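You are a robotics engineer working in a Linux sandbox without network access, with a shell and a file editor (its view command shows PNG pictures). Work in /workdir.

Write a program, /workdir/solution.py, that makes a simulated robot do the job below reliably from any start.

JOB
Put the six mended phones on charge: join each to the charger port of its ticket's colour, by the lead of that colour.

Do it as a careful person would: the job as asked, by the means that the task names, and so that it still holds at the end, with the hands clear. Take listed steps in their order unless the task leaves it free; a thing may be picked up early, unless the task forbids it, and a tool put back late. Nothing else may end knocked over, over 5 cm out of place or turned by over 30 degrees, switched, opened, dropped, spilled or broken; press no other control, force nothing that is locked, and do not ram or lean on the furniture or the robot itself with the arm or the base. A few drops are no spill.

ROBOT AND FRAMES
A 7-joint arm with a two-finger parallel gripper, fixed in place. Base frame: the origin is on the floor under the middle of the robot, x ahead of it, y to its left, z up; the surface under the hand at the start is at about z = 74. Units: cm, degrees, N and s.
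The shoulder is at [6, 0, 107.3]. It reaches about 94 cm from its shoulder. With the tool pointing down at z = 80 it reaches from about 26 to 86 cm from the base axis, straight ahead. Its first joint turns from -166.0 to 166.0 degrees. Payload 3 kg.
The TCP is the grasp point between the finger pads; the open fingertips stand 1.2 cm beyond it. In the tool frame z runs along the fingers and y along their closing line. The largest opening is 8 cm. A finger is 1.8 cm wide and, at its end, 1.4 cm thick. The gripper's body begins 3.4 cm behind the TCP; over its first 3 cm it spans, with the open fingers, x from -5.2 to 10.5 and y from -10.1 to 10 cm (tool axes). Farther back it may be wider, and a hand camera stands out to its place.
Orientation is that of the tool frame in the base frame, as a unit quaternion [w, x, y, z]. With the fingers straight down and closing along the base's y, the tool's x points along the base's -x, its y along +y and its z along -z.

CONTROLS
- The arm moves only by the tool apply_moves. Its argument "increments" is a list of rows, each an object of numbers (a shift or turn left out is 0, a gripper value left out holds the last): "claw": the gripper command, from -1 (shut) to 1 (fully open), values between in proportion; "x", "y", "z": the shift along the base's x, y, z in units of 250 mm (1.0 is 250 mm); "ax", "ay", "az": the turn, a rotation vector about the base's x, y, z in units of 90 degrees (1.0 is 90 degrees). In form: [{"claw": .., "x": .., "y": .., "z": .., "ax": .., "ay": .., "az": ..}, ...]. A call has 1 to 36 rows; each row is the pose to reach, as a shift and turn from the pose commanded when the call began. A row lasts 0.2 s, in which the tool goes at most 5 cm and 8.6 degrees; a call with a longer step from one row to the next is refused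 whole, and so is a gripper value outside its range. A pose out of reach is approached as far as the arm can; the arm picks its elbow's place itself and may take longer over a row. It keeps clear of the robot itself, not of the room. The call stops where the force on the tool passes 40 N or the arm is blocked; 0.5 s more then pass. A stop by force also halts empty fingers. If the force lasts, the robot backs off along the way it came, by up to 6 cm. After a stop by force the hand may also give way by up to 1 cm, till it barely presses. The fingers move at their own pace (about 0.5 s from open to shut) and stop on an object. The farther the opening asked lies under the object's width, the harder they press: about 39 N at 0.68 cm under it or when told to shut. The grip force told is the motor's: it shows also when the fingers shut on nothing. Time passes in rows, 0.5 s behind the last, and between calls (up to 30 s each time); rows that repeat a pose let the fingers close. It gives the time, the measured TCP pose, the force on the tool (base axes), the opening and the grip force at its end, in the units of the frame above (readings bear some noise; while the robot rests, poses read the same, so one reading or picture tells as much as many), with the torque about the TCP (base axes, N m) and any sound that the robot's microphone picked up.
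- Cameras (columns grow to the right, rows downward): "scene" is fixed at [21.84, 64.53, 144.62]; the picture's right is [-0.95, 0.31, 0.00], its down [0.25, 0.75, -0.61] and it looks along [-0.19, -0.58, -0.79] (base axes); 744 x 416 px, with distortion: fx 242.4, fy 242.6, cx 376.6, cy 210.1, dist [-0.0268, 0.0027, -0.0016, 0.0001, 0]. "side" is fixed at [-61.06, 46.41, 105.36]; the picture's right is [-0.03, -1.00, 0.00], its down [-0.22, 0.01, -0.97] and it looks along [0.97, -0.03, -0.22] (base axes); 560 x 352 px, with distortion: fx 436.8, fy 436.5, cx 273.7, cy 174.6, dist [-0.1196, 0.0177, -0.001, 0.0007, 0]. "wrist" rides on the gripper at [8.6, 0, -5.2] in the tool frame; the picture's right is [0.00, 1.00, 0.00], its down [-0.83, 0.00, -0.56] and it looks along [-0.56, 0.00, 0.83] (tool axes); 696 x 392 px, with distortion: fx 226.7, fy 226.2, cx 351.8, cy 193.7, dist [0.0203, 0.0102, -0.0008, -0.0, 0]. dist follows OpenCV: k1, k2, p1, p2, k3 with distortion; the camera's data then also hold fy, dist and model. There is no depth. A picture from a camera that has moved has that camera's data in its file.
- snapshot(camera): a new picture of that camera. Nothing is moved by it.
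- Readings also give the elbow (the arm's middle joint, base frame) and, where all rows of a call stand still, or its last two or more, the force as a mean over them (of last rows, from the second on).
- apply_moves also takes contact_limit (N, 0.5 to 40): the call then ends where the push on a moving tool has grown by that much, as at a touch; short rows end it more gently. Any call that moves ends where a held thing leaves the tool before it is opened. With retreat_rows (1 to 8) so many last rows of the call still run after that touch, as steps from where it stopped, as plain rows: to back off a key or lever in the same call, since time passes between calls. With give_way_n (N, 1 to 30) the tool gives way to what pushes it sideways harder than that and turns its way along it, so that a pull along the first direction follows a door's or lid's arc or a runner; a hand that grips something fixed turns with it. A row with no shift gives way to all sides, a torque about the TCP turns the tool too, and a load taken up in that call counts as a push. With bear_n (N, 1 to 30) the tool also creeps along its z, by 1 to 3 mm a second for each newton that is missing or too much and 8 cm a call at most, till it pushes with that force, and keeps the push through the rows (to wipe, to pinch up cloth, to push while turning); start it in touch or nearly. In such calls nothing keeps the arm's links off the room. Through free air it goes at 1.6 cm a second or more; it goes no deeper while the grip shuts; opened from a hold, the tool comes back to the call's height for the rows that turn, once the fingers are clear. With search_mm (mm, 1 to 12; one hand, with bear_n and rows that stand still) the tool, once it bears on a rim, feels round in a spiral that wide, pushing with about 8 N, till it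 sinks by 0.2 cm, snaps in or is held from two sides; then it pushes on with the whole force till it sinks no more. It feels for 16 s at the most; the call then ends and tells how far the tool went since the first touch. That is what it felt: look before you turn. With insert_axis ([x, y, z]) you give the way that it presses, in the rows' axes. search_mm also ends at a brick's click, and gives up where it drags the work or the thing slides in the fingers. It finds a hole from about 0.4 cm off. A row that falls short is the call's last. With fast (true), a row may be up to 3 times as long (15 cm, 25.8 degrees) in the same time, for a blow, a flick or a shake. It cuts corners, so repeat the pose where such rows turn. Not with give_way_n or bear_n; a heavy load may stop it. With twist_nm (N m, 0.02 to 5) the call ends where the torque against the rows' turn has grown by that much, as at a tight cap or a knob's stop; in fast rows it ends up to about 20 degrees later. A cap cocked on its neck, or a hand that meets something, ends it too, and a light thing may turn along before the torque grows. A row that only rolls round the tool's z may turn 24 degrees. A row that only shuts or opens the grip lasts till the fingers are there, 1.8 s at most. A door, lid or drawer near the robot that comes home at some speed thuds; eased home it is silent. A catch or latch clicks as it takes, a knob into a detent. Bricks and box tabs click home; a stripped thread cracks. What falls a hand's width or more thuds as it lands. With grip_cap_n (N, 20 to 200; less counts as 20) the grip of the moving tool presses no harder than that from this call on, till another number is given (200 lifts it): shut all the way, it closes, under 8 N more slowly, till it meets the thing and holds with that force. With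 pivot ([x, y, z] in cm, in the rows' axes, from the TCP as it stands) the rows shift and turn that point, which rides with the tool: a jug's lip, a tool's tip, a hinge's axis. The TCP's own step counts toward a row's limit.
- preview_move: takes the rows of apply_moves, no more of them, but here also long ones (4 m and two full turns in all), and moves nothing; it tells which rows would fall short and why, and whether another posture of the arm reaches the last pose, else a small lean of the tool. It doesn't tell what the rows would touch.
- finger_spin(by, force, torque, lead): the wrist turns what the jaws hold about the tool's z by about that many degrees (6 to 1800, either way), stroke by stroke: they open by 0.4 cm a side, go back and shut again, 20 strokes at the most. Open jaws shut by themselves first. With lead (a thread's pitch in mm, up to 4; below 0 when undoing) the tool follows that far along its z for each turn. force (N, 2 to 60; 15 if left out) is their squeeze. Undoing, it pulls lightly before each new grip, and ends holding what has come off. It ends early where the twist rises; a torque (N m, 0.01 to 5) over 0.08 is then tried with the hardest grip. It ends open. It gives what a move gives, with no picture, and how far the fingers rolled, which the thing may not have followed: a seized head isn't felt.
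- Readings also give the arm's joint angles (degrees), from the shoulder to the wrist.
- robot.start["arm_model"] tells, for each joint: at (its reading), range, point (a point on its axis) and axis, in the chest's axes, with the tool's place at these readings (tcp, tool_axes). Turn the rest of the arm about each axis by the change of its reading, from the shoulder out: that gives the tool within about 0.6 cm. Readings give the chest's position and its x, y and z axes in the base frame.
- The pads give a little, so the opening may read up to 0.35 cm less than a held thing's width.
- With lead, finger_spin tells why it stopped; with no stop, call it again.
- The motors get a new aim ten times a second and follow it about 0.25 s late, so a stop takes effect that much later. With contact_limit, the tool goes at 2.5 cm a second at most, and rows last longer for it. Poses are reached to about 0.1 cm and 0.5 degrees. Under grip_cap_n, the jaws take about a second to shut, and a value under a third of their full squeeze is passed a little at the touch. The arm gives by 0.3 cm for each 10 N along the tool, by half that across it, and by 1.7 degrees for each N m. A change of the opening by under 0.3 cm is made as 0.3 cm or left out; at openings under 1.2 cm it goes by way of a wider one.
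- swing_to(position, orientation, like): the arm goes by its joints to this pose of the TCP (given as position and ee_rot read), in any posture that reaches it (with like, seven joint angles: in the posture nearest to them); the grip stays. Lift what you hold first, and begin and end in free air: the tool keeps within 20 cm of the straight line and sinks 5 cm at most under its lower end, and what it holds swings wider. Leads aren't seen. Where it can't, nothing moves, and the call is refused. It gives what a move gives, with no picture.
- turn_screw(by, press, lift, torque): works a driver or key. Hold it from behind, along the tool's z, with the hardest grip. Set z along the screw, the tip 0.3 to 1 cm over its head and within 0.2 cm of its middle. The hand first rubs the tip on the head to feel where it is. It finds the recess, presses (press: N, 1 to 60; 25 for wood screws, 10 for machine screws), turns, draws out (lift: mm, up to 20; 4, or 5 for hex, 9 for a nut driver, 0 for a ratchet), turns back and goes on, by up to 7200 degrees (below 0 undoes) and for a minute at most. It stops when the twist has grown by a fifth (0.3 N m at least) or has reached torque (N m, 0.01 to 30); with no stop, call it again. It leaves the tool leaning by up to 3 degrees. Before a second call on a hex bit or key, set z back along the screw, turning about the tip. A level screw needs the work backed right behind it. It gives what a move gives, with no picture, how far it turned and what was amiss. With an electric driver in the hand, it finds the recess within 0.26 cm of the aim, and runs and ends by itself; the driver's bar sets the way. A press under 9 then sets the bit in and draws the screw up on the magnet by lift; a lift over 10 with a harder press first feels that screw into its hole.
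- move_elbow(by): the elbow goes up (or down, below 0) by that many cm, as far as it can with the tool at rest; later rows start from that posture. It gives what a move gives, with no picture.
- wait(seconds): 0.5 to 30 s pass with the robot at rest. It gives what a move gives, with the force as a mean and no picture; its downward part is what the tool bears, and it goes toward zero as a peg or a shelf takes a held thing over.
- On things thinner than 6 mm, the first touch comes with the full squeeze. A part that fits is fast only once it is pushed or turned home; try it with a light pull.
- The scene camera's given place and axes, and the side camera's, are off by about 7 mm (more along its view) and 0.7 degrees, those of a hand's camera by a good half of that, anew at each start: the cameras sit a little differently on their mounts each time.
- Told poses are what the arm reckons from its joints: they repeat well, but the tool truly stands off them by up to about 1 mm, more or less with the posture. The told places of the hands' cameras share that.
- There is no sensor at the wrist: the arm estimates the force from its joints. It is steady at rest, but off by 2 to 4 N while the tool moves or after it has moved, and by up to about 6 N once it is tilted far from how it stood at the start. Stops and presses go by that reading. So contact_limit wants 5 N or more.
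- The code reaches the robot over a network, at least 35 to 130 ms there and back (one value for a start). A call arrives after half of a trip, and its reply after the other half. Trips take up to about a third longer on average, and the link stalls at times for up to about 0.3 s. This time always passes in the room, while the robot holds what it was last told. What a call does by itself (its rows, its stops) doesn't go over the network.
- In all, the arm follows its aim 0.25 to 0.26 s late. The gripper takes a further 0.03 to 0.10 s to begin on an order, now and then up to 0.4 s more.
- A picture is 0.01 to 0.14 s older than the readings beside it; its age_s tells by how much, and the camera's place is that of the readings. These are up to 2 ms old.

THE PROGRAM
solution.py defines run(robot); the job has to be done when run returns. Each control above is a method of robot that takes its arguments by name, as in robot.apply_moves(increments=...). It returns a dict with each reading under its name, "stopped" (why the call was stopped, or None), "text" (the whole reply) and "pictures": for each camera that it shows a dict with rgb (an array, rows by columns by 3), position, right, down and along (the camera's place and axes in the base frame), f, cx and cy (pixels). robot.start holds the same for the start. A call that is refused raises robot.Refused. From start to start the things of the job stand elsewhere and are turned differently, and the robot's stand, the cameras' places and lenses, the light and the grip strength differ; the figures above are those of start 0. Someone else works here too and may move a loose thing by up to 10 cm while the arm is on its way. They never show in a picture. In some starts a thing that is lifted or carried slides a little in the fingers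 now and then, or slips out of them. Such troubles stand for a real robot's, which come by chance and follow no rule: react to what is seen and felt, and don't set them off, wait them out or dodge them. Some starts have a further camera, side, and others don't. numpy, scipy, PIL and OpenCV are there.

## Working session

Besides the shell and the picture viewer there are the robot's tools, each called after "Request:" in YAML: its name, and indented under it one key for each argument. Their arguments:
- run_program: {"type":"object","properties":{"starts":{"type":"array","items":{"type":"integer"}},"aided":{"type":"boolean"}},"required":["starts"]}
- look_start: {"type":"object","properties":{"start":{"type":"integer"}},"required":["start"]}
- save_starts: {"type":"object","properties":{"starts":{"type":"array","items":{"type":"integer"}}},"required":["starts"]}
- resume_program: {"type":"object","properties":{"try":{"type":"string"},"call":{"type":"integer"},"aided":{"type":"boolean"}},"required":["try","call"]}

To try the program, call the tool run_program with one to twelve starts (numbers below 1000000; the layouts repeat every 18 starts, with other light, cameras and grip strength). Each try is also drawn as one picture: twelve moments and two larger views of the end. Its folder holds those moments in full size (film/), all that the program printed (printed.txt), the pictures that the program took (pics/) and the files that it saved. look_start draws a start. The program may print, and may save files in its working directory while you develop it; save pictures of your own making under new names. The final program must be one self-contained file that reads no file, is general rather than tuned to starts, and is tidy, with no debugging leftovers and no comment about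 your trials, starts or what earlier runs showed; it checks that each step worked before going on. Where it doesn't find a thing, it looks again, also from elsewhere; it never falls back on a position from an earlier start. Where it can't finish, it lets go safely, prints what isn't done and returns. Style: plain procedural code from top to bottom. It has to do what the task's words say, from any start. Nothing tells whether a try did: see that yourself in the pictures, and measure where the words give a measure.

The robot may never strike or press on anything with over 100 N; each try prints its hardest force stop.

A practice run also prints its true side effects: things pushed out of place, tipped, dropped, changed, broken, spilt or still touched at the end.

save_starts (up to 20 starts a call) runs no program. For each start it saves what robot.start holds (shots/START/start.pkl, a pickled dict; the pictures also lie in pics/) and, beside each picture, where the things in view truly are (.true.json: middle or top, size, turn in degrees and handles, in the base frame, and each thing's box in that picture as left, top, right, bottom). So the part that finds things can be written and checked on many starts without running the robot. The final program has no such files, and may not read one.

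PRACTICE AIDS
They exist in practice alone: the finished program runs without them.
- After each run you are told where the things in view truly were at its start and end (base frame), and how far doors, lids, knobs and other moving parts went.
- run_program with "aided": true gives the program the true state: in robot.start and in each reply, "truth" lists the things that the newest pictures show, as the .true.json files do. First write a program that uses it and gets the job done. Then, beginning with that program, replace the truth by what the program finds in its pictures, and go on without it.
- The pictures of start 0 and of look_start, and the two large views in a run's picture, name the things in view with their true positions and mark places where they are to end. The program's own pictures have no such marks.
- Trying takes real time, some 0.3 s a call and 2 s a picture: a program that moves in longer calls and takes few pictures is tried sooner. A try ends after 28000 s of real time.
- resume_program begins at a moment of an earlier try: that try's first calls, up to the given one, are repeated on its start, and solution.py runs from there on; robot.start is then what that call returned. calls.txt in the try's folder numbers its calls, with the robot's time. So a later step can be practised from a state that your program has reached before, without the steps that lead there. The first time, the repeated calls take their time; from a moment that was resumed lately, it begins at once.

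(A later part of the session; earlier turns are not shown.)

```bash
cd /workdir && cat src/p4.py src/p5.py src/dev.py
```

```text
# ---------------------------------------------------------------- finding a plug and a way to take it

def name(plug):
    return f"{plug['kind']} {COLOURS[plug['colour']]} plug"


def leaned(matrix, angle):
    """The pose with the fingers leaned away from the robot by that angle."""
    outward = matrix[:2, 3] - np.linalg.inv(state["frame"])[:2, 3]
    axis = np.array([outward[1], -outward[0], 0.0]) / np.linalg.norm(outward)
    result = matrix.copy()
    result[:3, :3] = Rotation.from_rotvec(axis * angle, degrees=True).as_matrix() @ matrix[:3, :3]
    return result


def look_from(goal):
    """Take a picture from this pose, leaning the hand where the arm is too short for it."""
    options = (leaned(goal, angle) for angle in (0, 8, 16))
    goal = next((option for option in options if in_reach(option)), leaned(goal, 16))
    move(goal, opening=8.0, rest=2)
    return look()


def rise(height):
    here = aim()
    if here[2, 3] < height:
        move(pose([0, 0, height - here[2, 3]]) @ here, step=2.0, rest=0)


def survey_bench(wide):
    """Pictures of the bench in front of the rack, each with the corners of the part that it shows best."""
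    stations = [(-11, -18, -48, -8), (-11, 0, -10, 10), (-11, 18, 8, 48)]
    if wide:
        stations += [(-17, 32, 16, 52), (-20, 0, -18, 18), (-17, -30, -52, -16)]
    elif aim()[1, 3] > 0:
        stations.reverse()
    rise(CARRY_HEIGHT)
    return [(look_from(pose([x, y, 20], 0, 15)), (-34, right), (-1, left)) for x, y, right, left in stations]


def loose_plugs(survey):
    """The plugs that lie on the bench, of the leads that are not yet joined at both ends."""
    plugs = []
    for colour in range(len(COLOURS)):
        kinds = [kind for kind in PLUGS if (colour, kind) not in state["home"]]
        if kinds:
            blobs = [blob for view, low, high in survey for blob in match_plugs(view, colour, low, high)]
            plugs += assign_plugs(blobs, kinds)
    return plugs


def facing(placed):
    """The level pose over a plug, pointing its way or, where the wrist can't, the other way."""
    level = pose([placed[0, 3], placed[1, 3], 0], np.degrees(np.arctan2(placed[1, 0], placed[0, 0])))
    return level if WRIST_RANGE[0] < wrist_turn(level) < WRIST_RANGE[1] else level @ pose(yaw=180)


def inspect(plug):
    """Look at a plug from two sides and fit its pose anew; give the views, or None if it isn't there."""
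    for _ in range(3):
        level = facing(plug["pose"])
        sides = [level @ pose(yaw=turn) @ pose([1.5, 0, 7.0]) for turn in (-50, 50)]
        sides = [side for side in sides if WRIST_RANGE[0] < wrist_turn(side) < WRIST_RANGE[1]
                 and abs(wrist_turn(side) - wrist_turn(level)) < 90]
        side = min(sides, key=lambda option: abs(apply(option, [-10, 0, 0])[1]))
        views = [look_from(side), look_from(level @ pose([1.5, 0, 6.5]))]
        blobs = match_plugs(views[1], plug["colour"], level[:2, 3] - 10, level[:2, 3] + 10)
        fitting = [blob[plug["kind"]] for blob in blobs
                   if blob[plug["kind"]]["score"] > max(0.3, max(other["score"] for other in blob.values()) - 0.1)]
        if not fitting:
            log('  not there', [{k: round(float(v['score']), 2) for k, v in b.items()} for b in blobs])
            return None
        found = max(fitting, key=lambda it: it["score"] - 0.03 * np.linalg.norm((it["pose"] - level)[:2, 3]))
        plug["pose"], support = fit_plug(plug["colour"], plug["kind"], found["pose"], views,
                                         [0.4, 0.4, 0.3, 8, 10, 10], [8, 6, 4, 3, 2, 2])
        change = np.linalg.inv(level) @ facing(plug["pose"])
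        log('  inspect', plug["pose"][:3, 3].round(2), angles(plug["pose"]).round(), support.round(2), round(float(found['score']), 2))
        if support.min() > 0.3 and np.linalg.norm(change[:2, 3]) < 2.0 and abs(angles(change)[0]) < 25:
            return views
    return None


def obstacles(plug, views, level, others):
    """Maps in the level frame over a plug: where anything stands, and where other leads do."""
    xs, ys = np.arange(-70, 71) * CELL, np.arange(-45, 46) * CELL
    taken, foreign = np.zeros((2, len(xs), len(ys)), bool)
    for z in np.arange(0.2, 3.3, 0.3):
        first, second = (labels_at(view, apply(level, grid(xs, ys, z))) for view in views)
        solid = (first == second) & (first >= 0)
        if z < 0.3:
            solid |= (first != BARE) & (second != BARE) & (np.maximum(first, second) >= 0)
        taken |= solid
        foreign |= solid & (first != plug["colour"]) & (second != plug["colour"])
    cells = apply(level, grid(xs, ys, 0.0))
    for other in [plug] + others:
        local, size = apply(np.linalg.inv(other["pose"]), cells + [0, 0, other["pose"][2, 3]]), PLUGS[other["kind"]]
        taken |= ((np.abs(local[..., 0] - size["tip"] / 2) < (size["length"] + size["tip"]) / 2)
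                  & (np.abs(local[..., 1]) < size["width"] / 2 - 0.1) & (np.abs(local[..., 2]) < 0.5))
    return np.float32(taken) + 10.0 * (cells[..., 0] > -RACK_LIP), np.float32(foreign)


def area(image, back, front, right, left):
    """The sum of a map from obstacles() over a rectangle, in square cm."""
    i, k, j, m = np.round(np.array([back, front, right, left]) / CELL).astype(int) + [70, 71, 45, 46]
    return float(image[max(i, 0):max(k, 0), max(j, 0):max(m, 0)].sum()) * CELL ** 2


def finger_area(image, first, last, side, opening, margin):
    """What the two fingers cover on their way along the plug from first to last."""
    back, front = min(first, last) - FINGER_WIDTH / 2 - margin, max(first, last) + FINGER_WIDTH / 2 + margin
    inner, outer = opening / 2 - margin, opening / 2 + FINGER_THICK + margin
    return area(image, back, front, side + inner, side + outer) + area(image, back, front, side - outer, side - inner)


def plan_grasp(taken, foreign, width, holds):
    """Choose where the fingers come down, and where along the plug they close after sliding there."""
    best = None
    for (rank, hold), play in itertools.product(enumerate(holds), (0.55, 0.9, 1.3)):
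        opening = width + play
        for entry in np.r_[hold, np.arange(-5.0, 5.1, 0.25)]:
            pushed = finger_area(taken, entry, hold, 0.0, opening, 0.0)
            caught = area(foreign, hold - 1.0, hold + 1.0, -opening / 2, opening / 2)
            base = pushed + 0.5 * caught + 0.15 * rank + 0.2 * abs(play - 0.9) + abs(entry - hold) * (0.1 if entry > hold else 0.4)
            for gap, side in [(opening, 0.0), (opening, 0.15), (opening, -0.15), (1.25, 0.0), (0.0, 0.0), (0.0, 0.8), (0.0, -0.8)]:
                cost = (base + 20.0 * finger_area(taken, entry, entry, side, gap, 0.05)
                        + 2.0 * finger_area(taken, entry, entry, side, gap, 0.2) + 0.3 * (gap != opening) + 0.3 * abs(side))
                if best is None or cost < best["cost"]:
                    best = dict(cost=cost, hold=hold, opening=opening, entry=entry, gap=gap, side=side)
    return best


def hand_is_clear(matrix):
    """Whether the hand's body stays off the bench and the rack."""
    underside = np.vstack([grid(np.linspace(-5.2, 5.2, 5), np.linspace(-10, 10, 11), 4.6).reshape(-1, 3),
                           [[-10.4, -2.2, 5.2], [-10.4, 2.2, 5.2]]])
    x, y, z = apply(matrix, underside).T
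    floor = np.where(x < -0.5, 1.0, np.where(np.abs(y) < 3.3 * PORT_PITCH, RACK_HEIGHT, 3.9))
    return bool((z > floor).all())


def low_pose(level, lean, tilt, opening):
    """The hand's pose over a level pose, pitched by lean and tilted back from the rack, with its fingers at the bench."""
    matrix = level @ pose(pitch=-lean)
    matrix[:3, :3] = pose(pitch=-tilt)[:3, :3] @ matrix[:3, :3]
    tips = rectangle([0, 0, 0], [FINGER_WIDTH, 0, 0], [0, opening + 2 * FINGER_THICK, 0])
    matrix[2, 3] += TIP_GAP - apply(matrix, tips)[:, 2].min()
    return matrix


def needed_lean(colour, kind):
    """The least lean of the hand at which the arm reaches this socket with room to push."""
    beyond = pose([0.8, 0, -0.4]) @ socket_pose(colour, kind)
    return next((lean for lean in range(3, 21, 3) if in_reach(beyond @ pose(pitch=-lean))), 21)


# ---------------------------------------------------------------- taking, carrying and plugging in

def take(plug, views, others):
    """Grip a plug from above and lift it; give its pose in the hand, or None with the hand empty."""
    size, level = PLUGS[plug["kind"]], facing(plug["pose"])
    way = np.sign(level[:3, 0] @ plug["pose"][:3, 0])
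    on_edge = abs(plug["pose"][2, 1]) > 0.75
    width = abs(plug["pose"][2, 2]) * size["width"] + abs(plug["pose"][2, 1]) * size["height"]
    taken, foreign = obstacles(plug, views, level, others)
    plan = plan_grasp(taken, foreign, width, way * (size["length"] / 2 - np.array([1.35, 1.65, 1.95])))
    over = level @ pose([plan["hold"], 0, 0])
    least = needed_lean(plug["colour"], plug["kind"])
    options = ((low_pose(over, lean, tilt, plan["opening"]), lean, tilt)
               for lean in (least, max(least, 12), 20, 3, -10) for tilt in (0, 3, 6))
    grasp, lean, tilt = next((option for option in options if hand_is_clear(option[0]) and in_reach(option[0])), (None, 0, 0))
    log('  plan', {k: round(float(v), 2) for k, v in plan.items()}, 'lean', lean, tilt, 'way', way, 'edge', on_edge)
    dump('obst', taken, foreign, plan)
    if grasp is None:
        return None

    def along(x, y=0.0, z=0.0):
        return pose(level[:3, :3] @ [x - plan["hold"], y, z]) @ grasp

    move(along(plan["entry"], plan["side"], 5.0), along(plan["entry"], plan["side"], 3.0), opening=plan["gap"], rest=2)
    if not move(along(plan["entry"], plan["side"]), step=0.5, contact_limit=7) and hand()[2, 3] > grasp[2, 3] + 0.2:
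        return None
    if plan["entry"] != plan["hold"] or plan["side"]:
        move(along(plan["entry"]), opening=plan["opening"], rest=2)
        if not move(grasp, step=0.5, contact_limit=8):
            return None
    grip = set_fingers(0.0)
    log('  grip', grip, hand()[:3, 3].round(2), force().round(1))
    if not 0.4 < grip < size["grip"] + 0.28:
        set_fingers(plan["opening"] + 0.4)
        return None
    held = np.linalg.inv(hand()) @ plug["pose"]
    held = pose([held[0, 3], 0, held[2, 3]], 0.0 if way > 0 else 180.0, angles(held)[1], 90.0 * on_edge)
    dump('grip', plug, held)
    front = (plan["hold"], 2.4) if way > 0 else (-2.4, plan["hold"])
    if area(foreign, *front, -width / 2, width / 2) > 0.08:
        move(along(plan["hold"] - 2.5 * way, 0, 0.05), step=0.5, rest=0, contact_limit=8)
    move(pose([min(0.0, -4.5 - aim()[0, 3]), 0, 3.0]) @ aim(), step=1.0, rest=0, contact_limit=10)
    return held


def carry(goal):
    """Lift what the hand holds, take it over and lower it to goal; tell whether the lead let it get there."""
    for top, limit in ((CARRY_HEIGHT, 9), (6.0, 12), (4.5, 15)):
        start = aim()
        height = np.clip(0.5 * np.linalg.norm((goal - start)[:2, 3]), 4.5, top)
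        stations = [pose([0, 0, max(0.0, height - it[2, 3])]) @ it for it in (start, goal)]
        if move(*stations, goal, step=2.0, rest=2, contact_limit=limit):
            return True
        if state["reading"]["grip_width"] < 0.2:
            break
    return False


def check_hold(plug, held, view):
    """The plug's pose in the hand as the view shows it, or None if it is not fit to be plugged in."""
    size = PLUGS[plug["kind"]]
    placed, support = fit_plug(plug["colour"], plug["kind"], hand_of(view) @ held, [view],
                               [0.3, 0.1, 0.1, 2, 5, 5], [10, 7, 4, 3, 2, 2])
    seen = np.linalg.inv(hand_of(view)) @ placed
    nose = labels_at(view, apply(placed, grid(np.arange(0.0, size["length"] / 2 + size["tip"], 0.05),
                                              np.linspace(-0.3, 0.3, 7), size["height"] / 2)))
    covered = np.mean((nose >= 0) & (nose != plug["colour"]))
    log('  held', held[:3, 3].round(2), angles(held).round(1), '->', seen[:3, 3].round(2), angles(seen).round(1), support.round(2), 'cov', round(covered, 2), state["reading"]["grip_width"])
    if support[0] < 0.35 or abs(state["reading"]["grip_width"] - size["grip"]) > 0.1 or abs(angles(seen)[2]) > 12:
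        return None
    return seen


def put_down(plug, held, survey):
    """Lay the held plug on a bare patch of the bench, towards its socket and where it has not lain yet."""
    xs, ys = np.arange(-26.0, 0.0, 0.2), np.arange(-40.0, 40.0, 0.2)
    seen = np.array([labels_at(view, grid(xs, ys, 0.2)) for view, _, _ in survey])
    busy = np.float32((seen >= 0).any(0) & (seen != plug["colour"]).all(0))
    places = grid(xs, ys, 0.0)

    def distance(matrix):
        return np.linalg.norm(places[..., :2] - matrix[:2, 3], axis=2)

    cost = 200 * cv2.blur(busy, (35, 35)) + 0.5 * distance(aim())
    cost += 0.6 * distance(pose([-9, 0, 0]) @ socket_pose(plug["colour"], plug["kind"]))
    cost += 100.0 * ((places[..., 0] > -7) | (places[..., 0] < -21) | (np.abs(places[..., 1]) > 33))
    for earlier in state["tries"][name(plug)]:
        cost += 3.0 * np.maximum(9.0 - distance(earlier), 0.0)
    other = (plug["colour"], "slim" if plug["kind"] == "wide" else "wide")
    if other in state["home"]:
        cost += 10.0 * np.maximum(distance(socket_pose(*other)) - 27.0, 0.0)
    place = places[np.unravel_index(cost.argmin(), cost.shape)]
    way = np.sign(held[0, 0])
    goal = low_pose(pose(place, 0.0 if way > 0 else 150.0), np.clip(way * angles(held)[1], -15, 20), 0, 1.5)
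    log('  put down', place.round(1))
    carry(pose([0, 0, 2.0]) @ goal)
    move(pose([0, 0, goal[2, 3] + 0.3 - aim()[2, 3]]) @ aim(), step=0.5, contact_limit=7)
    set_fingers(3.5)


def push_home(plug, seated):
    """Push the held plug along its axis to the hand pose seated, and on till it snaps in."""
    size = PLUGS[plug["kind"]]
    clear = pose([-size["tip"] - 0.35, 0, 0]) @ seated
    move(pose([0, 0, 1.3]) @ clear, step=1.0, rest=0, contact_limit=10)
    move(clear, step=0.4, rest=3, contact_limit=12)
    rest = force()
    trace = []
    for depth in np.arange(-size["tip"] + 0.1, 1.3, 0.15):
        through = send([pose([depth, 0, 0]) @ seated] * 2)
        push, gap = rest - force(), (seated - hand())[0, 3]
        snapped = "snap" in state["reading"]["text"]
        trace.append((round(depth, 2), round(gap, 2), push.round().astype(int).tolist()))
        if snapped or not through or push[0] > (22 if gap > size["tip"] - 0.2 else 32):
            break
    log('  push', snapped, rest.round(1), (hand() - seated)[:3, 3].round(2), ' '.join(f'{a}:{b}:{c}' for a, b, c in trace).replace(', ', ','))
    if snapped:
        move(pose(hand()[:3, 3] - aim()[:3, 3]) @ aim(), rest=2)
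    else:
        move(clear, step=0.4)
    return snapped


def plug_in(plug, held):
    """Carry the held plug to its socket and push it home; tell whether it snapped in."""
    socket = socket_pose(plug["colour"], plug["kind"])
    for attempt in range(3):
        if not carry(pose([-4.0, 0, 1.3]) @ socket @ np.linalg.inv(held)):
            return False
        view = look()
        held = check_hold(plug, held, view)
        if held is None:
            return False
        socket = sight_socket(plug["colour"], plug["kind"], view)
        if push_home(plug, socket @ np.linalg.inv(held)):
            set_fingers(PLUGS[plug["kind"]]["grip"] + (0.33 if plug["kind"] == "wide" else 0.8))
            move(aim() @ pose([0, 0, 3.0]), step=0.5, rest=0)
            return True
    return False


# ---------------------------------------------------------------- the job

def burial(upper, plugs):
    """How badly the lead of colour upper, once joined, would lie over these loose plugs of another lead."""
    right, left = sorted(socket_pose(upper, kind)[1, 3] for kind in PLUGS)
    middle, depth = (right + left) / 2, 21.0 - 0.2 * (left - right)
    arc = np.float32([[9, right], [-6, right], [-depth, middle - 2], [-depth, middle + 2], [-6, left], [9, left]])
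    inside = np.array([cv2.pointPolygonTest(arc, tuple(map(float, plug["pose"][:2, 3])), True) for plug in plugs])
    chance = 1.0 / (1.0 + np.exp(-inside / 1.5))
    span = abs(socket_pose(plugs[0]["colour"], "wide") - socket_pose(plugs[0]["colour"], "slim"))[1, 3]
    return (0.5 + (span / 22) ** 2) * (2 * np.ptp(chance) + 0.7 * chance.min()) + 0.5 * np.exp(-inside ** 2 / 5).sum()


def choose(plugs):
    """The next plug: finish a begun lead, else begin the order of leads that buries the fewest loose plugs."""
    leads = {plug["colour"]: [other for other in plugs if other["colour"] == plug["colour"]] for plug in plugs}
    harm = {(upper, lower): burial(upper, leads[lower]) for upper, lower in itertools.permutations(leads, 2)}
    orders = {order: sum(harm[pair] for pair in itertools.combinations(order, 2))
              for order in itertools.permutations(leads)}

    def cost(plug):
        colour, y, goal = plug["colour"], plug["pose"][1, 3], socket_pose(plug["colour"], plug["kind"])[1, 3]
        crossing = sum(np.clip((other["pose"][1, 3] - goal) * np.sign(y - other["pose"][1, 3]), 0, 10)
                       for other in leads[colour] if other is not plug)
        begun = any((colour, kind) in state["home"] for kind in PLUGS)
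        failures = len(state["tries"].get(name(plug), []))
        best_order = min(total for order, total in orders.items() if order[0] == colour)
        return 10 * best_order + 0.1 * crossing + 0.01 * abs(goal - y) - 200 * begun + (300 * failures if failures > 3 else 0)

    return min(plugs, key=cost)


def run(robot):
    state.update(robot=robot, reading=robot.start, frame=pose([0, 0, BENCH_Z]), aim_in_base=hand_in_base(robot.start),
                 home=set(), tries={})
    state["told_mount"] = np.linalg.inv(hand_in_base(robot.start)) @ told_camera(robot.start["pictures"]["wrist"])
    state["mount"] = state["told_mount"]
    if not survey_rack():
        print("Not done: the charger was not found.")
        return
    missed = 0
    for turn in range(24):
        if len(state["home"]) == 12 or missed > 2:
            break
        survey = survey_bench(wide=missed > 0)
        plugs = loose_plugs(survey)
        dump('survey', survey, plugs)
        missed = 0 if plugs else missed + 1
        if not plugs:
            continue
        plug = choose(plugs)
        log(turn, name(plug), 'of', len(plugs), plug["pose"][:3, 3].round(1), angles(plug["pose"]).round(), 't', state["reading"]["time_s"])
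        state["tries"].setdefault(name(plug), []).append(plug["pose"])
        views = inspect(plug)
        held = take(plug, views, [other for other in plugs if other is not plug]) if views else None
        if held is None:
            continue
        if held[0, 0] > 0 and held[2, 2] > 0.5 and plug_in(plug, held):
            state["home"].add((plug["colour"], plug["kind"]))
        else:
            put_down(plug, held, survey)
    dump('survey', survey_bench(False), [])
    print('home', len(state["home"]), 'turns', turn)


import pickle
LOGF=[]
def log(*a):
    LOGF.append(' '.join(str(x) for x in a)); open('log.txt','w').write('\n'.join(LOGF)+'\n')
NUM=[0]
_look=look
def look():
    rb=state['robot']; picture=rb.snapshot(camera='wrist')['pictures']['wrist']
    view=digest(picture); view["hand_in_base"]=told_camera(picture)@np.linalg.inv(state["told_mount"]); state["aim_in_base"]=view["hand_in_base"]
    view['rgb']=picture['rgb']; NUM[0]+=1; view['n']=NUM[0]
    cv2.imwrite(f'w{NUM[0]:03d}.png',picture['rgb'][:,:,::-1])
    pickle.dump(dict(picture={k:v for k,v in picture.items() if k!='rgb'},state={k:v for k,v in state.items() if k in('frame','mount','told_mount','ports','phones','home')},grip=state['reading']['grip_width']),open(f'w{NUM[0]:03d}.pkl','wb'))
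    if LOGF: LOGF[-1]+=f' [w{NUM[0]}]'
    return view
def dump(what,*a):
    if what=='survey':
        xs,ys=np.arange(-32,4,0.1),np.arange(-45,45,0.1); im=np.zeros((len(xs),len(ys),3),np.uint8)
        for view,lo,hi in a[0][:3]:
            px=project(view,grid(xs,ys,0.3)).astype(np.float32); m=(ys>lo[1]+1)&(ys<hi[1]-1)
            im[:,m]=cv2.remap(view['rgb'],px[...,0],px[...,1],cv2.INTER_LINEAR)[:,m,::-1]
        for p in a[1]:
            q=apply(p['pose'],[[0,0,0],[3,0,0]]); q=((q[:,1::-1]-[-45,-32])*10).round().astype(int)
            cv2.line(im,tuple(q[0].tolist()),tuple(q[1].tolist()),(0,0,0) if p['kind']=='wide' else (255,255,255),1)
        cv2.imwrite(f's{NUM[0]:03d}.png',im)
    if what=='obst':
        t,f,p=a; im=np.full(t.shape+(3,),255,np.uint8); im[t>0]=(120,120,120); im[f>0]=(0,0,255); im=cv2.resize(im,None,fx=3,fy=3,interpolation=0)
        for x,s,o,c in((p['entry'],p['side'],p['gap'],(255,0,0)),(p['hold'],0,p['opening'],(0,160,0))):
            for k in(-1,1): cv2.rectangle(im,(int((s+k*o/2+4.55)*30),int((x-.9+7.05)*30)),(int((s+k*(o/2+1.42)+4.55)*30),int((x+.9+7.05)*30)),c,1)
        cv2.imwrite(f'o{NUM[0]:03d}.png',im)
```

```bash
cd /workdir && ls runs | tail -20; cat lg.py ms.py view.py dl.py mk.sh; ls runs/008_start0 | head -30; for s in 0 1 2; do python lg.py 008_start$s; done
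```

```text
002_start0
003_start0
004_start0
005_start0
005_start10
005_start12
005_start14
005_start15
005_start8
006_start14
007_start14
008_start0
008_start1
008_start2
008_start3
008_start4
008_start5
import sys,re
for run in sys.argv[1:]:
    print('==',run); cur=''
    for l in open(f'runs/{run}/log.txt'):
        l=l.rstrip(); w=re.findall(r'\[w(\d+)\]',l); l=re.sub(r' \[w\d+\]','',l); l=re.sub(r'\s+',' ',l).replace('[ ','[').replace(' ]',']').replace('. ',' ').replace('.]',']')
        t=l.split()
        if t[0].isdigit():
            if cur: print(cur)
            cur=re.sub(r' plug of',' /',l.split(' t ')[0]).replace('wide ','W').replace('slim ','S')+(f' w{w[0]}' if w else '')
        elif t[0]=='inspect':
            g=re.findall(r'\[([^\]]*)\]',l); z=float(g[0].split()[2]); a=[float(x) for x in g[1].split()]; s=min(float(x) for x in g[2].split())
            if z>0.55 or abs(a[1])>6 or abs(a[2])>10 or s<0.6: cur+=f' |I z{z} p{a[1]:.0f} r{a[2]:.0f} s{s}'
        elif t[0]=='plan':
            d=eval(l[l.index('{'):l.index('}')+1])
            if d['cost']>0.8: cur+=f" |P{d['cost']} e{d['entry']} h{d['hold']}"
            if 'way -1' in l: cur+=' REV'
        elif t[0]=='grip':
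            g=float(t[1])
            if not(abs(g-1.52)<.04 or abs(g-1.14)<.04): cur+=f' |G{g}'
        elif t[0]=='held':
            g=re.findall(r'\[([^\]]*)\]',l); A=[float(x) for x in (g[0]+' '+g[1]).split()]; B=[float(x) for x in (g[2]+' '+g[3]).split()]; d=[b-a for a,b in zip(A,B)]
            if abs(d[0])>.2 or abs(d[2])>.1 or abs(d[4])>4 or abs(d[5])>5 or float(g[4])<.5 or float(t[-2])>0.02: cur+=f' |H dx{d[0]:.2f} dz{d[2]:.2f} p{d[4]:.0f} r{d[5]:.0f} s{g[4]} c{t[-2]} g{t[-1]} w{w[0] if w else ""}'
        elif t[0]=='push':
            f=max(int(x) for x in re.findall(r':\[(-?\d+),',l)); last=re.findall(r':(-?[\d.]+):\[',l)[-1]
            cur+=f" |{'OK' if t[1]=='True' else 'FAIL'} {f}N gap{last}"
        elif t[0]=='STOP': cur+=' |STOP'+('' if 'as much as' in l else '!'+' '.join(t[4:11]))+re.findall(r'\[[^\]]*\]',l)[-3]
        elif t[0]=='socket': pass
        elif t[0]=='support': pass
        else: cur+=' |'+l.strip()[:70]
    print(cur)
import sys,glob,cv2,numpy as np
run=sys.argv[1]; fs=sorted(glob.glob(f'runs/{run}/s[0-9]*.png'))
idx=[int(a) for a in sys.argv[2:]] or range(len(fs))
ims=[]
for i in idx:
    im=cv2.imread(fs[i])[30:]; 
    if len(idx)>8: im=cv2.resize(im,None,fx=0.56,fy=0.56,interpolation=cv2.INTER_AREA)
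    else: im=cv2.resize(im,None,fx=0.85,fy=0.85,interpolation=cv2.INTER_AREA)
    cv2.putText(im,f'{i} {fs[i][-8:-4]}',(3,14),0,0.5,(255,0,255),1); ims.append(im)
nc=3 if len(idx)>8 else 2
while len(ims)%nc: ims.append(ims[0]*0)
cv2.imwrite('v/a.png',np.vstack([np.hstack(ims[i:i+nc]) for i in range(0,len(ims),nc)]))
import sys,pickle,cv2,numpy as np
def load(f):
    if f.endswith('.pkl'): return pickle.load(open(f,'rb'))['rgb'][:,:,::-1].copy()
    return cv2.imread(f)
if __name__=='__main__':
    out=sys.argv[1]; sc=float(sys.argv[2]); nc=int(sys.argv[3]); fs=sys.argv[4:]
    crop=None
    if fs[0].startswith('c='): crop=[int(v) for v in fs[0][2:].split(',')]; fs=fs[1:]
    ims=[]
    for f in fs:
        im=load(f)
        if crop: im=im[crop[1]:crop[3],crop[0]:crop[2]]
        im=cv2.resize(im,None,fx=sc,fy=sc,interpolation=cv2.INTER_CUBIC)
        if ims: im=cv2.resize(im,ims[0].shape[1::-1])
        cv2.putText(im,'/'.join(f.split('/')[1:])[:-4],(3,14),0,0.5,(255,0,255),1)
        ims.append(im)
    while len(ims)%nc: ims.append(ims[0]*0)
    cv2.imwrite(out,np.vstack([np.hstack(ims[i:i+nc]) for i in range(0,len(ims),nc)]))
import json,glob,pickle,sys,time
for f in ('p1','p2','p3','p4','p5'):
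    try: exec(open(f'/workdir/src/{f}.py').read(),globals())
    except FileNotFoundError: pass
def truth(s):
    seen={}
    for f in glob.glob(f'/workdir/shots/{s}/**/*.true.json',recursive=True):
        d=json.load(open(f))
        for t in (d if isinstance(d,list) else d.get('things',d)): seen[t['name']]=t
    return seen
def load(run):
    st=pickle.load(open(f'/workdir/runs/{run}/state.pkl','rb')); state.update(st)
    L=pickle.load(open(f'/workdir/runs/{run}/log.pkl','rb')); V=[]
    for e in L:
        v=digest(e['picture']); v['hand_in_base']=told_camera(e['picture'])@np.linalg.inv(state['told_mount']); v['opening']=e['reading']['grip_width']; v['rgb']=e['picture']['rgb']; v['reading']=e['reading']; v['aim']=e['aim']
        V.append(v)
    return V
cd /workdir; cat src/p1.py src/p2.py src/p3.py src/p4.py src/p5.py src/dev.py > solution.py; python -c "import solution"
calls.txt
film
film.png
log.txt
o012.png
o018.png
o051.png
o057.png
o063.png
o069.png
o075.png
o081.png
o087.png
o093.png
o099.png
o105.png
o110.png
o115.png
o120.png
o126.png
o132.png
o137.png
o143.png
o148.png
o153.png
pics
printed.txt
s010.png
s016.png
s022.png
== 008_start0
0 Wblue / 12 [-9.4 -0 0.4] [30 0 0] w11 |OK 13N gap-0.04
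1 Sblue / 11 [-6.2 -4.3 0.3] [40 0 0] w17 |H dx0.01 dz0.00 p1 r-0 s0.31 c0.0 g1.13 w |put down [-8 -23.8 0]
2 Sblue / 11 [-7.4 -24.1 0.3] [-40 0 0] w23 |I z0.29 p-5 r4 s0.0 |I z0.82 p-0 r90 s0.69 |I z0.3 p-5 r2 s0.0
3 Sblue / 11 [-7.9 -24.3 0.6] [-50 0 90] w32 |I z0.27 p-3 r7 s0.0 |I z1.01 p6 r87 s0.58 |I z0.28 p-5 r5 s0.0
4 Sblue / 11 [-1 -5.1 0.3] [10 0 0] w41 |I z0.35 p-0 r-2 s0.0 |I z0.39 p-0 r-1 s0.05 |I z0.37 p-0 r-1 s0.05
5 Wyellow / 11 [-5.6 10.7 0.4] [-30 0 0] w50 |OK 10N gap0.09
6 Syellow / 10 [-3.9 4.3 0.3] [30 0 0] w56 |OK 10N gap-0.07
7 Wgreen / 9 [-11.8 -12.8 0.4] [-20 0 0] w62 |OK 13N gap-0.02
8 Sgreen / 8 [-13.1 -18.3 0.3] [-50 0 0] w68 |P1.01 e-1.5 h-0.85 |OK 10N gap-0.12
9 Worange / 7 [-7.9 -28.4 0.4] [20 0 0] w74 |OK 11N gap0.01
10 Sorange / 6 [-7.4 -28.1 0.3] [-60 0 0] w80 |OK 9N gap0.06
11 Spurple / 5 [-7.2 17.1 0.3] [-20 0 0] w86 |OK 9N gap-0.04
12 Wpurple / 4 [-4.4 21.6 0.4] [40 0 0] w92 |OK 12N gap0.06
13 Wred / 3 [-14.4 33.5 0.4] [60 0 0] w98 |OK 16N gap-0.0
14 Sred / 2 [-12.1 -3.3 0.3] [-100 0 0] w104 |I z0.64 p12 r-4 s0.76 |P7.47 e-3.5 h0.26 REV |put down [-14.4 21.6 0]
15 Sred / 2 [-12.1 22.4 0.6] [-40 0 90] w109 |I z0.3 p12 r4 s0.51 |P3.02 e-1.25 h-0.85 |STOP[-12.72 23.12 0.38]
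16 Sred / 2 [-12 22.4 0.6] [-40 0 90] w114 |I z0.34 p10 r4 s0.53 |P4.18 e-1.5 h-0.85 |STOP[-12.83 23.4 0.39]
17 Sred / 2 [-11.9 22.4 0.6] [-40 0 90] w119 |I z0.37 p10 r5 s0.53 |P4.02 e-1.25 h-0.85 |STOP!1: the force on the tool passed[-12.28 23.02 0.69] |G0.58 |STOP[-13.11 23.82 0.66] |H dx-0.11 dz0.01 p-0 r0 s0.21 c0.0 g0.58 w |put down [-10.8 31.4 0]
18 Sred / 2 [-9.7 29.6 0.6] [-10 0 90] w125 |I z0.64 p15 r-3 s0.36 |G0.64 |H dx-0.15 dz0.01 p-3 r0 s0.15 c0.0 g0.64 w |put down [-19.2 27.8 0]
19 Sblue / 2 [-8.5 -22.3 0.6] [-90 0 90] w131 |I z0.72 p-0 r95 s0.57 |P1.33 e1.25 h-0.26 |G0.61 |put down [-16.6 -26.8 0]
20 Sred / 2 [-18.3 28 0.6] [10 0 90] w136 |I z0.17 p3 r-4 s0.32 |G0.64 |H dx0.27 dz-0.01 p1 r-1 s0.26 c0.0 g0.61 w |put down [-18.8 16.4 0]
21 Sblue / 2 [-10.5 3.1 0.3] [0 0 0] w142 |I z1.06 p17 r71 s0.9 |P14.64 e-5.0 h-0.85 |STOP[-12.39 2.88 0.27]
22 Sred / 2 [-21.9 19.6 0.6] [60 0 90] w147 |I z0.7 p1 r88 s0.95 |G0.61 |put down [-18.8 12.4 0]
23 Sblue / 2 [-9.7 3 0.6] [10 0 90] w152 |I z0.6 p8 r3 s0.41 |P17.39 e2.25 h-0.26 |STOP!3: the force on the tool passed[-9.54 2.97 0.12] |G0.67 |STOP[-9.79 2.78 0.23] |STOP[-9.47 2.62 4.1] |STOP[-9.33 2.54 4.95] |STOP[-8.64 -1.9 4.93] |put down [-14 -15.2 0] |STOP[-8.81 -1.85 7.05] |STOP[-8.93 -2.26 6.96] |STOP[-9.37 -3.45 6.39]
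== 008_start1
0 Wyellow / 12 [-10.4 7.5 0.4] [-20 0 0] w10 |OK 15N gap-0.08
1 Syellow / 11 [-6.3 -2.9 0.3] [-10 0 0] w16 |P3.69 e3.25 h-0.26 |OK 10N gap-0.06
2 Wgreen / 10 [-11.2 -14.3 0.4] [-10 0 0] w22 |P0.92 e2.5 h-0.16 |OK 13N gap0.07
3 Sgreen / 9 [-11.8 -19.4 0.3] [-20 0 0] w28 |P1.69 e2.0 h-0.26 |G1.3 |H dx0.12 dz-0.01 p-0 r0 s0.43 c0.0 g1.29 w |put down [-7 14.2 0]
4 Sgreen / 9 [-6.3 14.9 0.3] [50 0 0] w34 |I z0.55 p7 r3 s0.71 |P2.57 e3.0 h-0.26 |H dx-0.17 dz0.02 p-2 r-1 s0.1 c0.0 g1.12 w |put down [-13.6 5.2 0]
5 Sgreen / 9 [-12.2 6.5 0.3] [50 0 0] w40 |I z0.65 p12 r4 s0.87 |P0.95 e-2.0 h-0.85 |H dx0.01 dz0.04 p-3 r0 s0.47 c0.0 g1.15 w |OK 10N gap0.02
6 Worange / 8 [-2.3 12.1 0.4] [-40 0 0] w46 |I z0.57 p5 r0 s0.9 |P11.84 e-5.0 h-0.75 |STOP[-4.39 13.65 0.25]
7 Worange / 8 [-1.3 8.7 0.4] [-70 0 0] w51 |P69.97 e-4.5 h-0.75 |STOP[-3.19 12.67 0.48] |STOP[-4.11 12.51 0.42]
8 Worange / 8 [-2.4 8.1 0.4] [-70 0 0] w56 |P10.07 e-3.0 h-0.75 |STOP[-3.13 9.51 0.26]
9 Worange / 8 [-2.4 8 0.4] [-70 0 0] w61 |P10.01 e-3.0 h-0.75 |STOP[-3.11 9.52 0.25]
10 Sorange / 8 [-9.8 -11.3 0.3] [-90 0 0] w66 |I z0.55 p8 r5 s0.9 |OK 9N gap-0.14
11 Wblue / 7 [-4.7 -4.9 0.4] [20 0 0] w72 |G1.48 |OK 9N gap0.01
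12 Sblue / 6 [-3.1 -9.2 0.3] [30 0 0] w78 |OK 10N gap-0.1
13 Spurple / 5 [-11.3 14.6 0.3] [-10 0 0] w84 |P1.35 e1.5 h-0.26 |STOP[-8.59 1.49 8.97] |H dx-0.01 dz-0.03 p1 r1 s0.24 c0.0 g1.14 w |put down [-9.8 -15 0]
14 Spurple / 5 [-8.9 -14.7 0.3] [-40 0 0] w90 |OK 9N gap0.11
15 Wpurple / 4 [-10 16.5 0.4] [70 0 0] w96 |OK 11N gap0.07
16 Sred / 3 [-17.7 24.8 0.3] [20 0 0] w102 |OK 12N gap-0.02
17 Wred / 2 [-18.7 32.1 0.4] [70 0 0] w108 |OK 17N gap0.18
18 Worange / 1 [-3.2 3.1 0.4] [60 0 0] w114 |I z1.24 p25 r28 s0.75 |P18.19 e-2.5 h-0.75 |STOP[-5.24 1.29 1.76]
19 Worange / 1 [-3.1 3 0.4] [50 0 0] w119 |I z1.12 p24 r18 s0.68 |P24.19 e-3.75 h-0.75 |STOP[-6.16 0.46 1.86]
20 Worange / 1 [-3.1 2.9 0.4] [50 0 0] w124 |I z1.07 p23 r12 s0.7 |P22.47 e-3.75 h-0.75 |STOP[-6.2 0.47 1.78]
21 Worange / 1 [-3.1 2.9 0.4] [50 0 0] w129 |I z1.13 p24 r15 s0.71 |P23.28 e-3.75 h-0.75 |STOP[-6.15 0.51 1.89]
22 Worange / 1 [-3.1 2.9 0.4] [50 0 0] w134 |I z1.23 p24 r16 s0.69 |P24.15 e-5.0 h-0.75 |STOP[-7.11 -0.49 0.44] |STOP[-6.84 0.07 0.43]
23 Worange / 1 [-3 2.8 0.4] [40 0 0] w139 |I z1.19 p25 r16 s0.69 |P21.21 e-4.75 h-0.75 |STOP[-6.21 0.64 0.37]
== 008_start2
0 Wblue / 12 [-6.3 -4.7 0.4] [-20 0 0] w10 |OK 13N gap-0.02
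1 Sblue / 11 [-7.8 -9.9 0.3] [-10 0 0] w16 |OK 9N gap-0.17
2 Spurple / 10 [-10.4 18.9 0.3] [-20 0 0] w22 |OK 9N gap-0.06
3 Wpurple / 9 [-8.5 17.9 0.4] [70 0 0] w28 |OK 18N gap-0.02
4 Sred / 8 [-5.2 31 0.3] [20 0 0] w34 |OK 11N gap-0.06
5 Wred / 7 [-7.7 36 0.4] [20 0 0] w40 |OK 12N gap-0.05
6 Wyellow / 6 [-8.6 4.3 0.4] [50 0 0] w46 |OK 13N gap-0.04
7 Syellow / 5 [-4.1 1.8 0.3] [70 0 0] w52 |P3.66 e-3.5 h-0.85 |STOP[-4.48 0.98 2.33] |H dx0.00 dz0.00 p0 r0 s0 c0.0 g0.0 w |put down [-12.2 26.2 0]
8 Syellow / 5 [-1.5 0.4 0.3] [50 0 0] w58 |P22.4 e-3.0 h-0.85 |STOP[-2.73 -0.87 0.41]
9 Syellow / 5 [-1.4 0.5 0.3] [50 0 0] w63 |P21.42 e-3.25 h-0.85 |STOP[-2.78 -1.07 0.4]
10 Syellow / 5 [-1.4 0.6 0.3] [50 0 0] w68 |P20.64 e-3.0 h-0.85 |STOP[-2.88 -1.19 0.33]
11 Wgreen / 5 [-5.9 -17.1 0.4] [0 0 0] w73 |P2.54 e-3.25 h-0.75 |OK 11N gap-0.04
12 Sgreen / 4 [-2.1 -23.2 0.3] [10 0 0] w79 |OK 9N gap-0.14
13 Worange / 3 [-8.4 -32.8 0.4] [30 0 0] w85 |STOP[-2.64 4.69 2.63] |OK 7N gap-0.01
14 Sorange / 2 [-9 -29 0.3] [-70 0 0] w91 |P1.45 e-1.5 h-0.85 |OK 10N gap-0.17
15 Syellow / 1 [-0.9 1.5 0.3] [90 0 0] w97 |I z0.31 p2 r1 s0.14 |I z0.24 p3 r-1 s0.18 |I z0.28 p3 r1 s0.13
16 Syellow / 1 [-0.9 1.5 0.3] [90 0 0] w106 |I z0.28 p2 r1 s0.11 |I z0.37 p-3 r-0 s0.03 |I z0.44 p3 r-1 s0.5
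17 Syellow / 1 [-0.9 1.5 0.3] [90 0 0] w115 |I z0.35 p3 r1 s0.11 |I z0.3 p2 r1 s0.18 |I z0.32 p1 r-1 s0.16
18 Syellow / 1 [-1 1.5 0.3] [90 0 0] w124 |I z0.37 p1 r1 s0.14 |I z0.29 p4 r-1 s0.0 |I z0.4 p-1 r-1 s0.16
19 Syellow / 1 [-1.1 1.4 0.3] [90 0 0] w133 |I z0.32 p2 r0 s0.11 |I z0.39 p-3 r-0 s0.03 |I z0.39 p2 r-0 s0.5
20 Syellow / 1 [-1.1 1.4 0.3] [90 0 0] w142 |I z0.35 p4 r0 s0.11 |I z0.39 p-0 r0 s0.09 |I z0.41 p3 r1 s0.5
21 Syellow / 1 [-1 1.5 0.3] [90 0 0] w151 |I z0.43 p2 r-1 s0.08 |I z0.38 p-2 r-0 s0.09 |I z0.45 p-2 r-1 s0.21
22 Syellow / 1 [-1 1.5 0.3] [90 0 0] w160 |I z0.34 p3 r-0 s0.11 |I z0.29 p5 r-1 s0.0 |I z0.45 p2 r1 s0.47
23 Syellow / 1 [-0.9 1.5 0.3] [90 0 0] w169 |I z0.34 p-3 r0 s0.29 |I z0.46 p3 r-2 s0.45 |I z0.78 p9 r3 s0.23
```

View /workdir/start0/pics/000_scene.png

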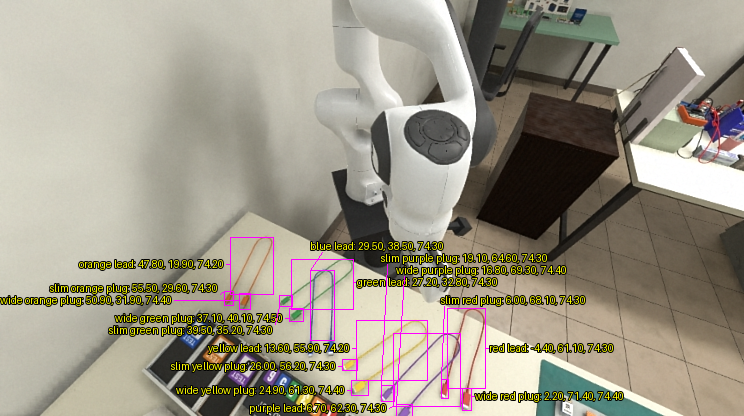

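```bash
cd /workdir && python lg.py 007_start14 008_start3 008_start4 008_start5 | cut -c1-220; ls runs/007_start14/s[0-9]*.png | wc -l; python ms.py 008_start2 0 1 2 3 4 5 6 7 8 11 12 13 14 15 16
```

```text
== 007_start14
25Traceback (most recent call last):
  File "/workdir/lg.py", line 22, in <module>
    if abs(d[0])>.2 or abs(d[2])>.1 or abs(d[4])>4 or abs(d[5])>5 or float(g[4])<.5 or float(t[-2])>0.02: cur+=f' |H dx{d[0]:.2f} dz{d[2]:.2f} p{d[4]:.0f} r{d[5]:.0f} s{g[4]} c{t[-2]} g{t[-1]} w{w[0] if w else ""}'
                                                                                       ~~~~~^^^^^^^
ValueError: could not convert string to float: 'cov'
```

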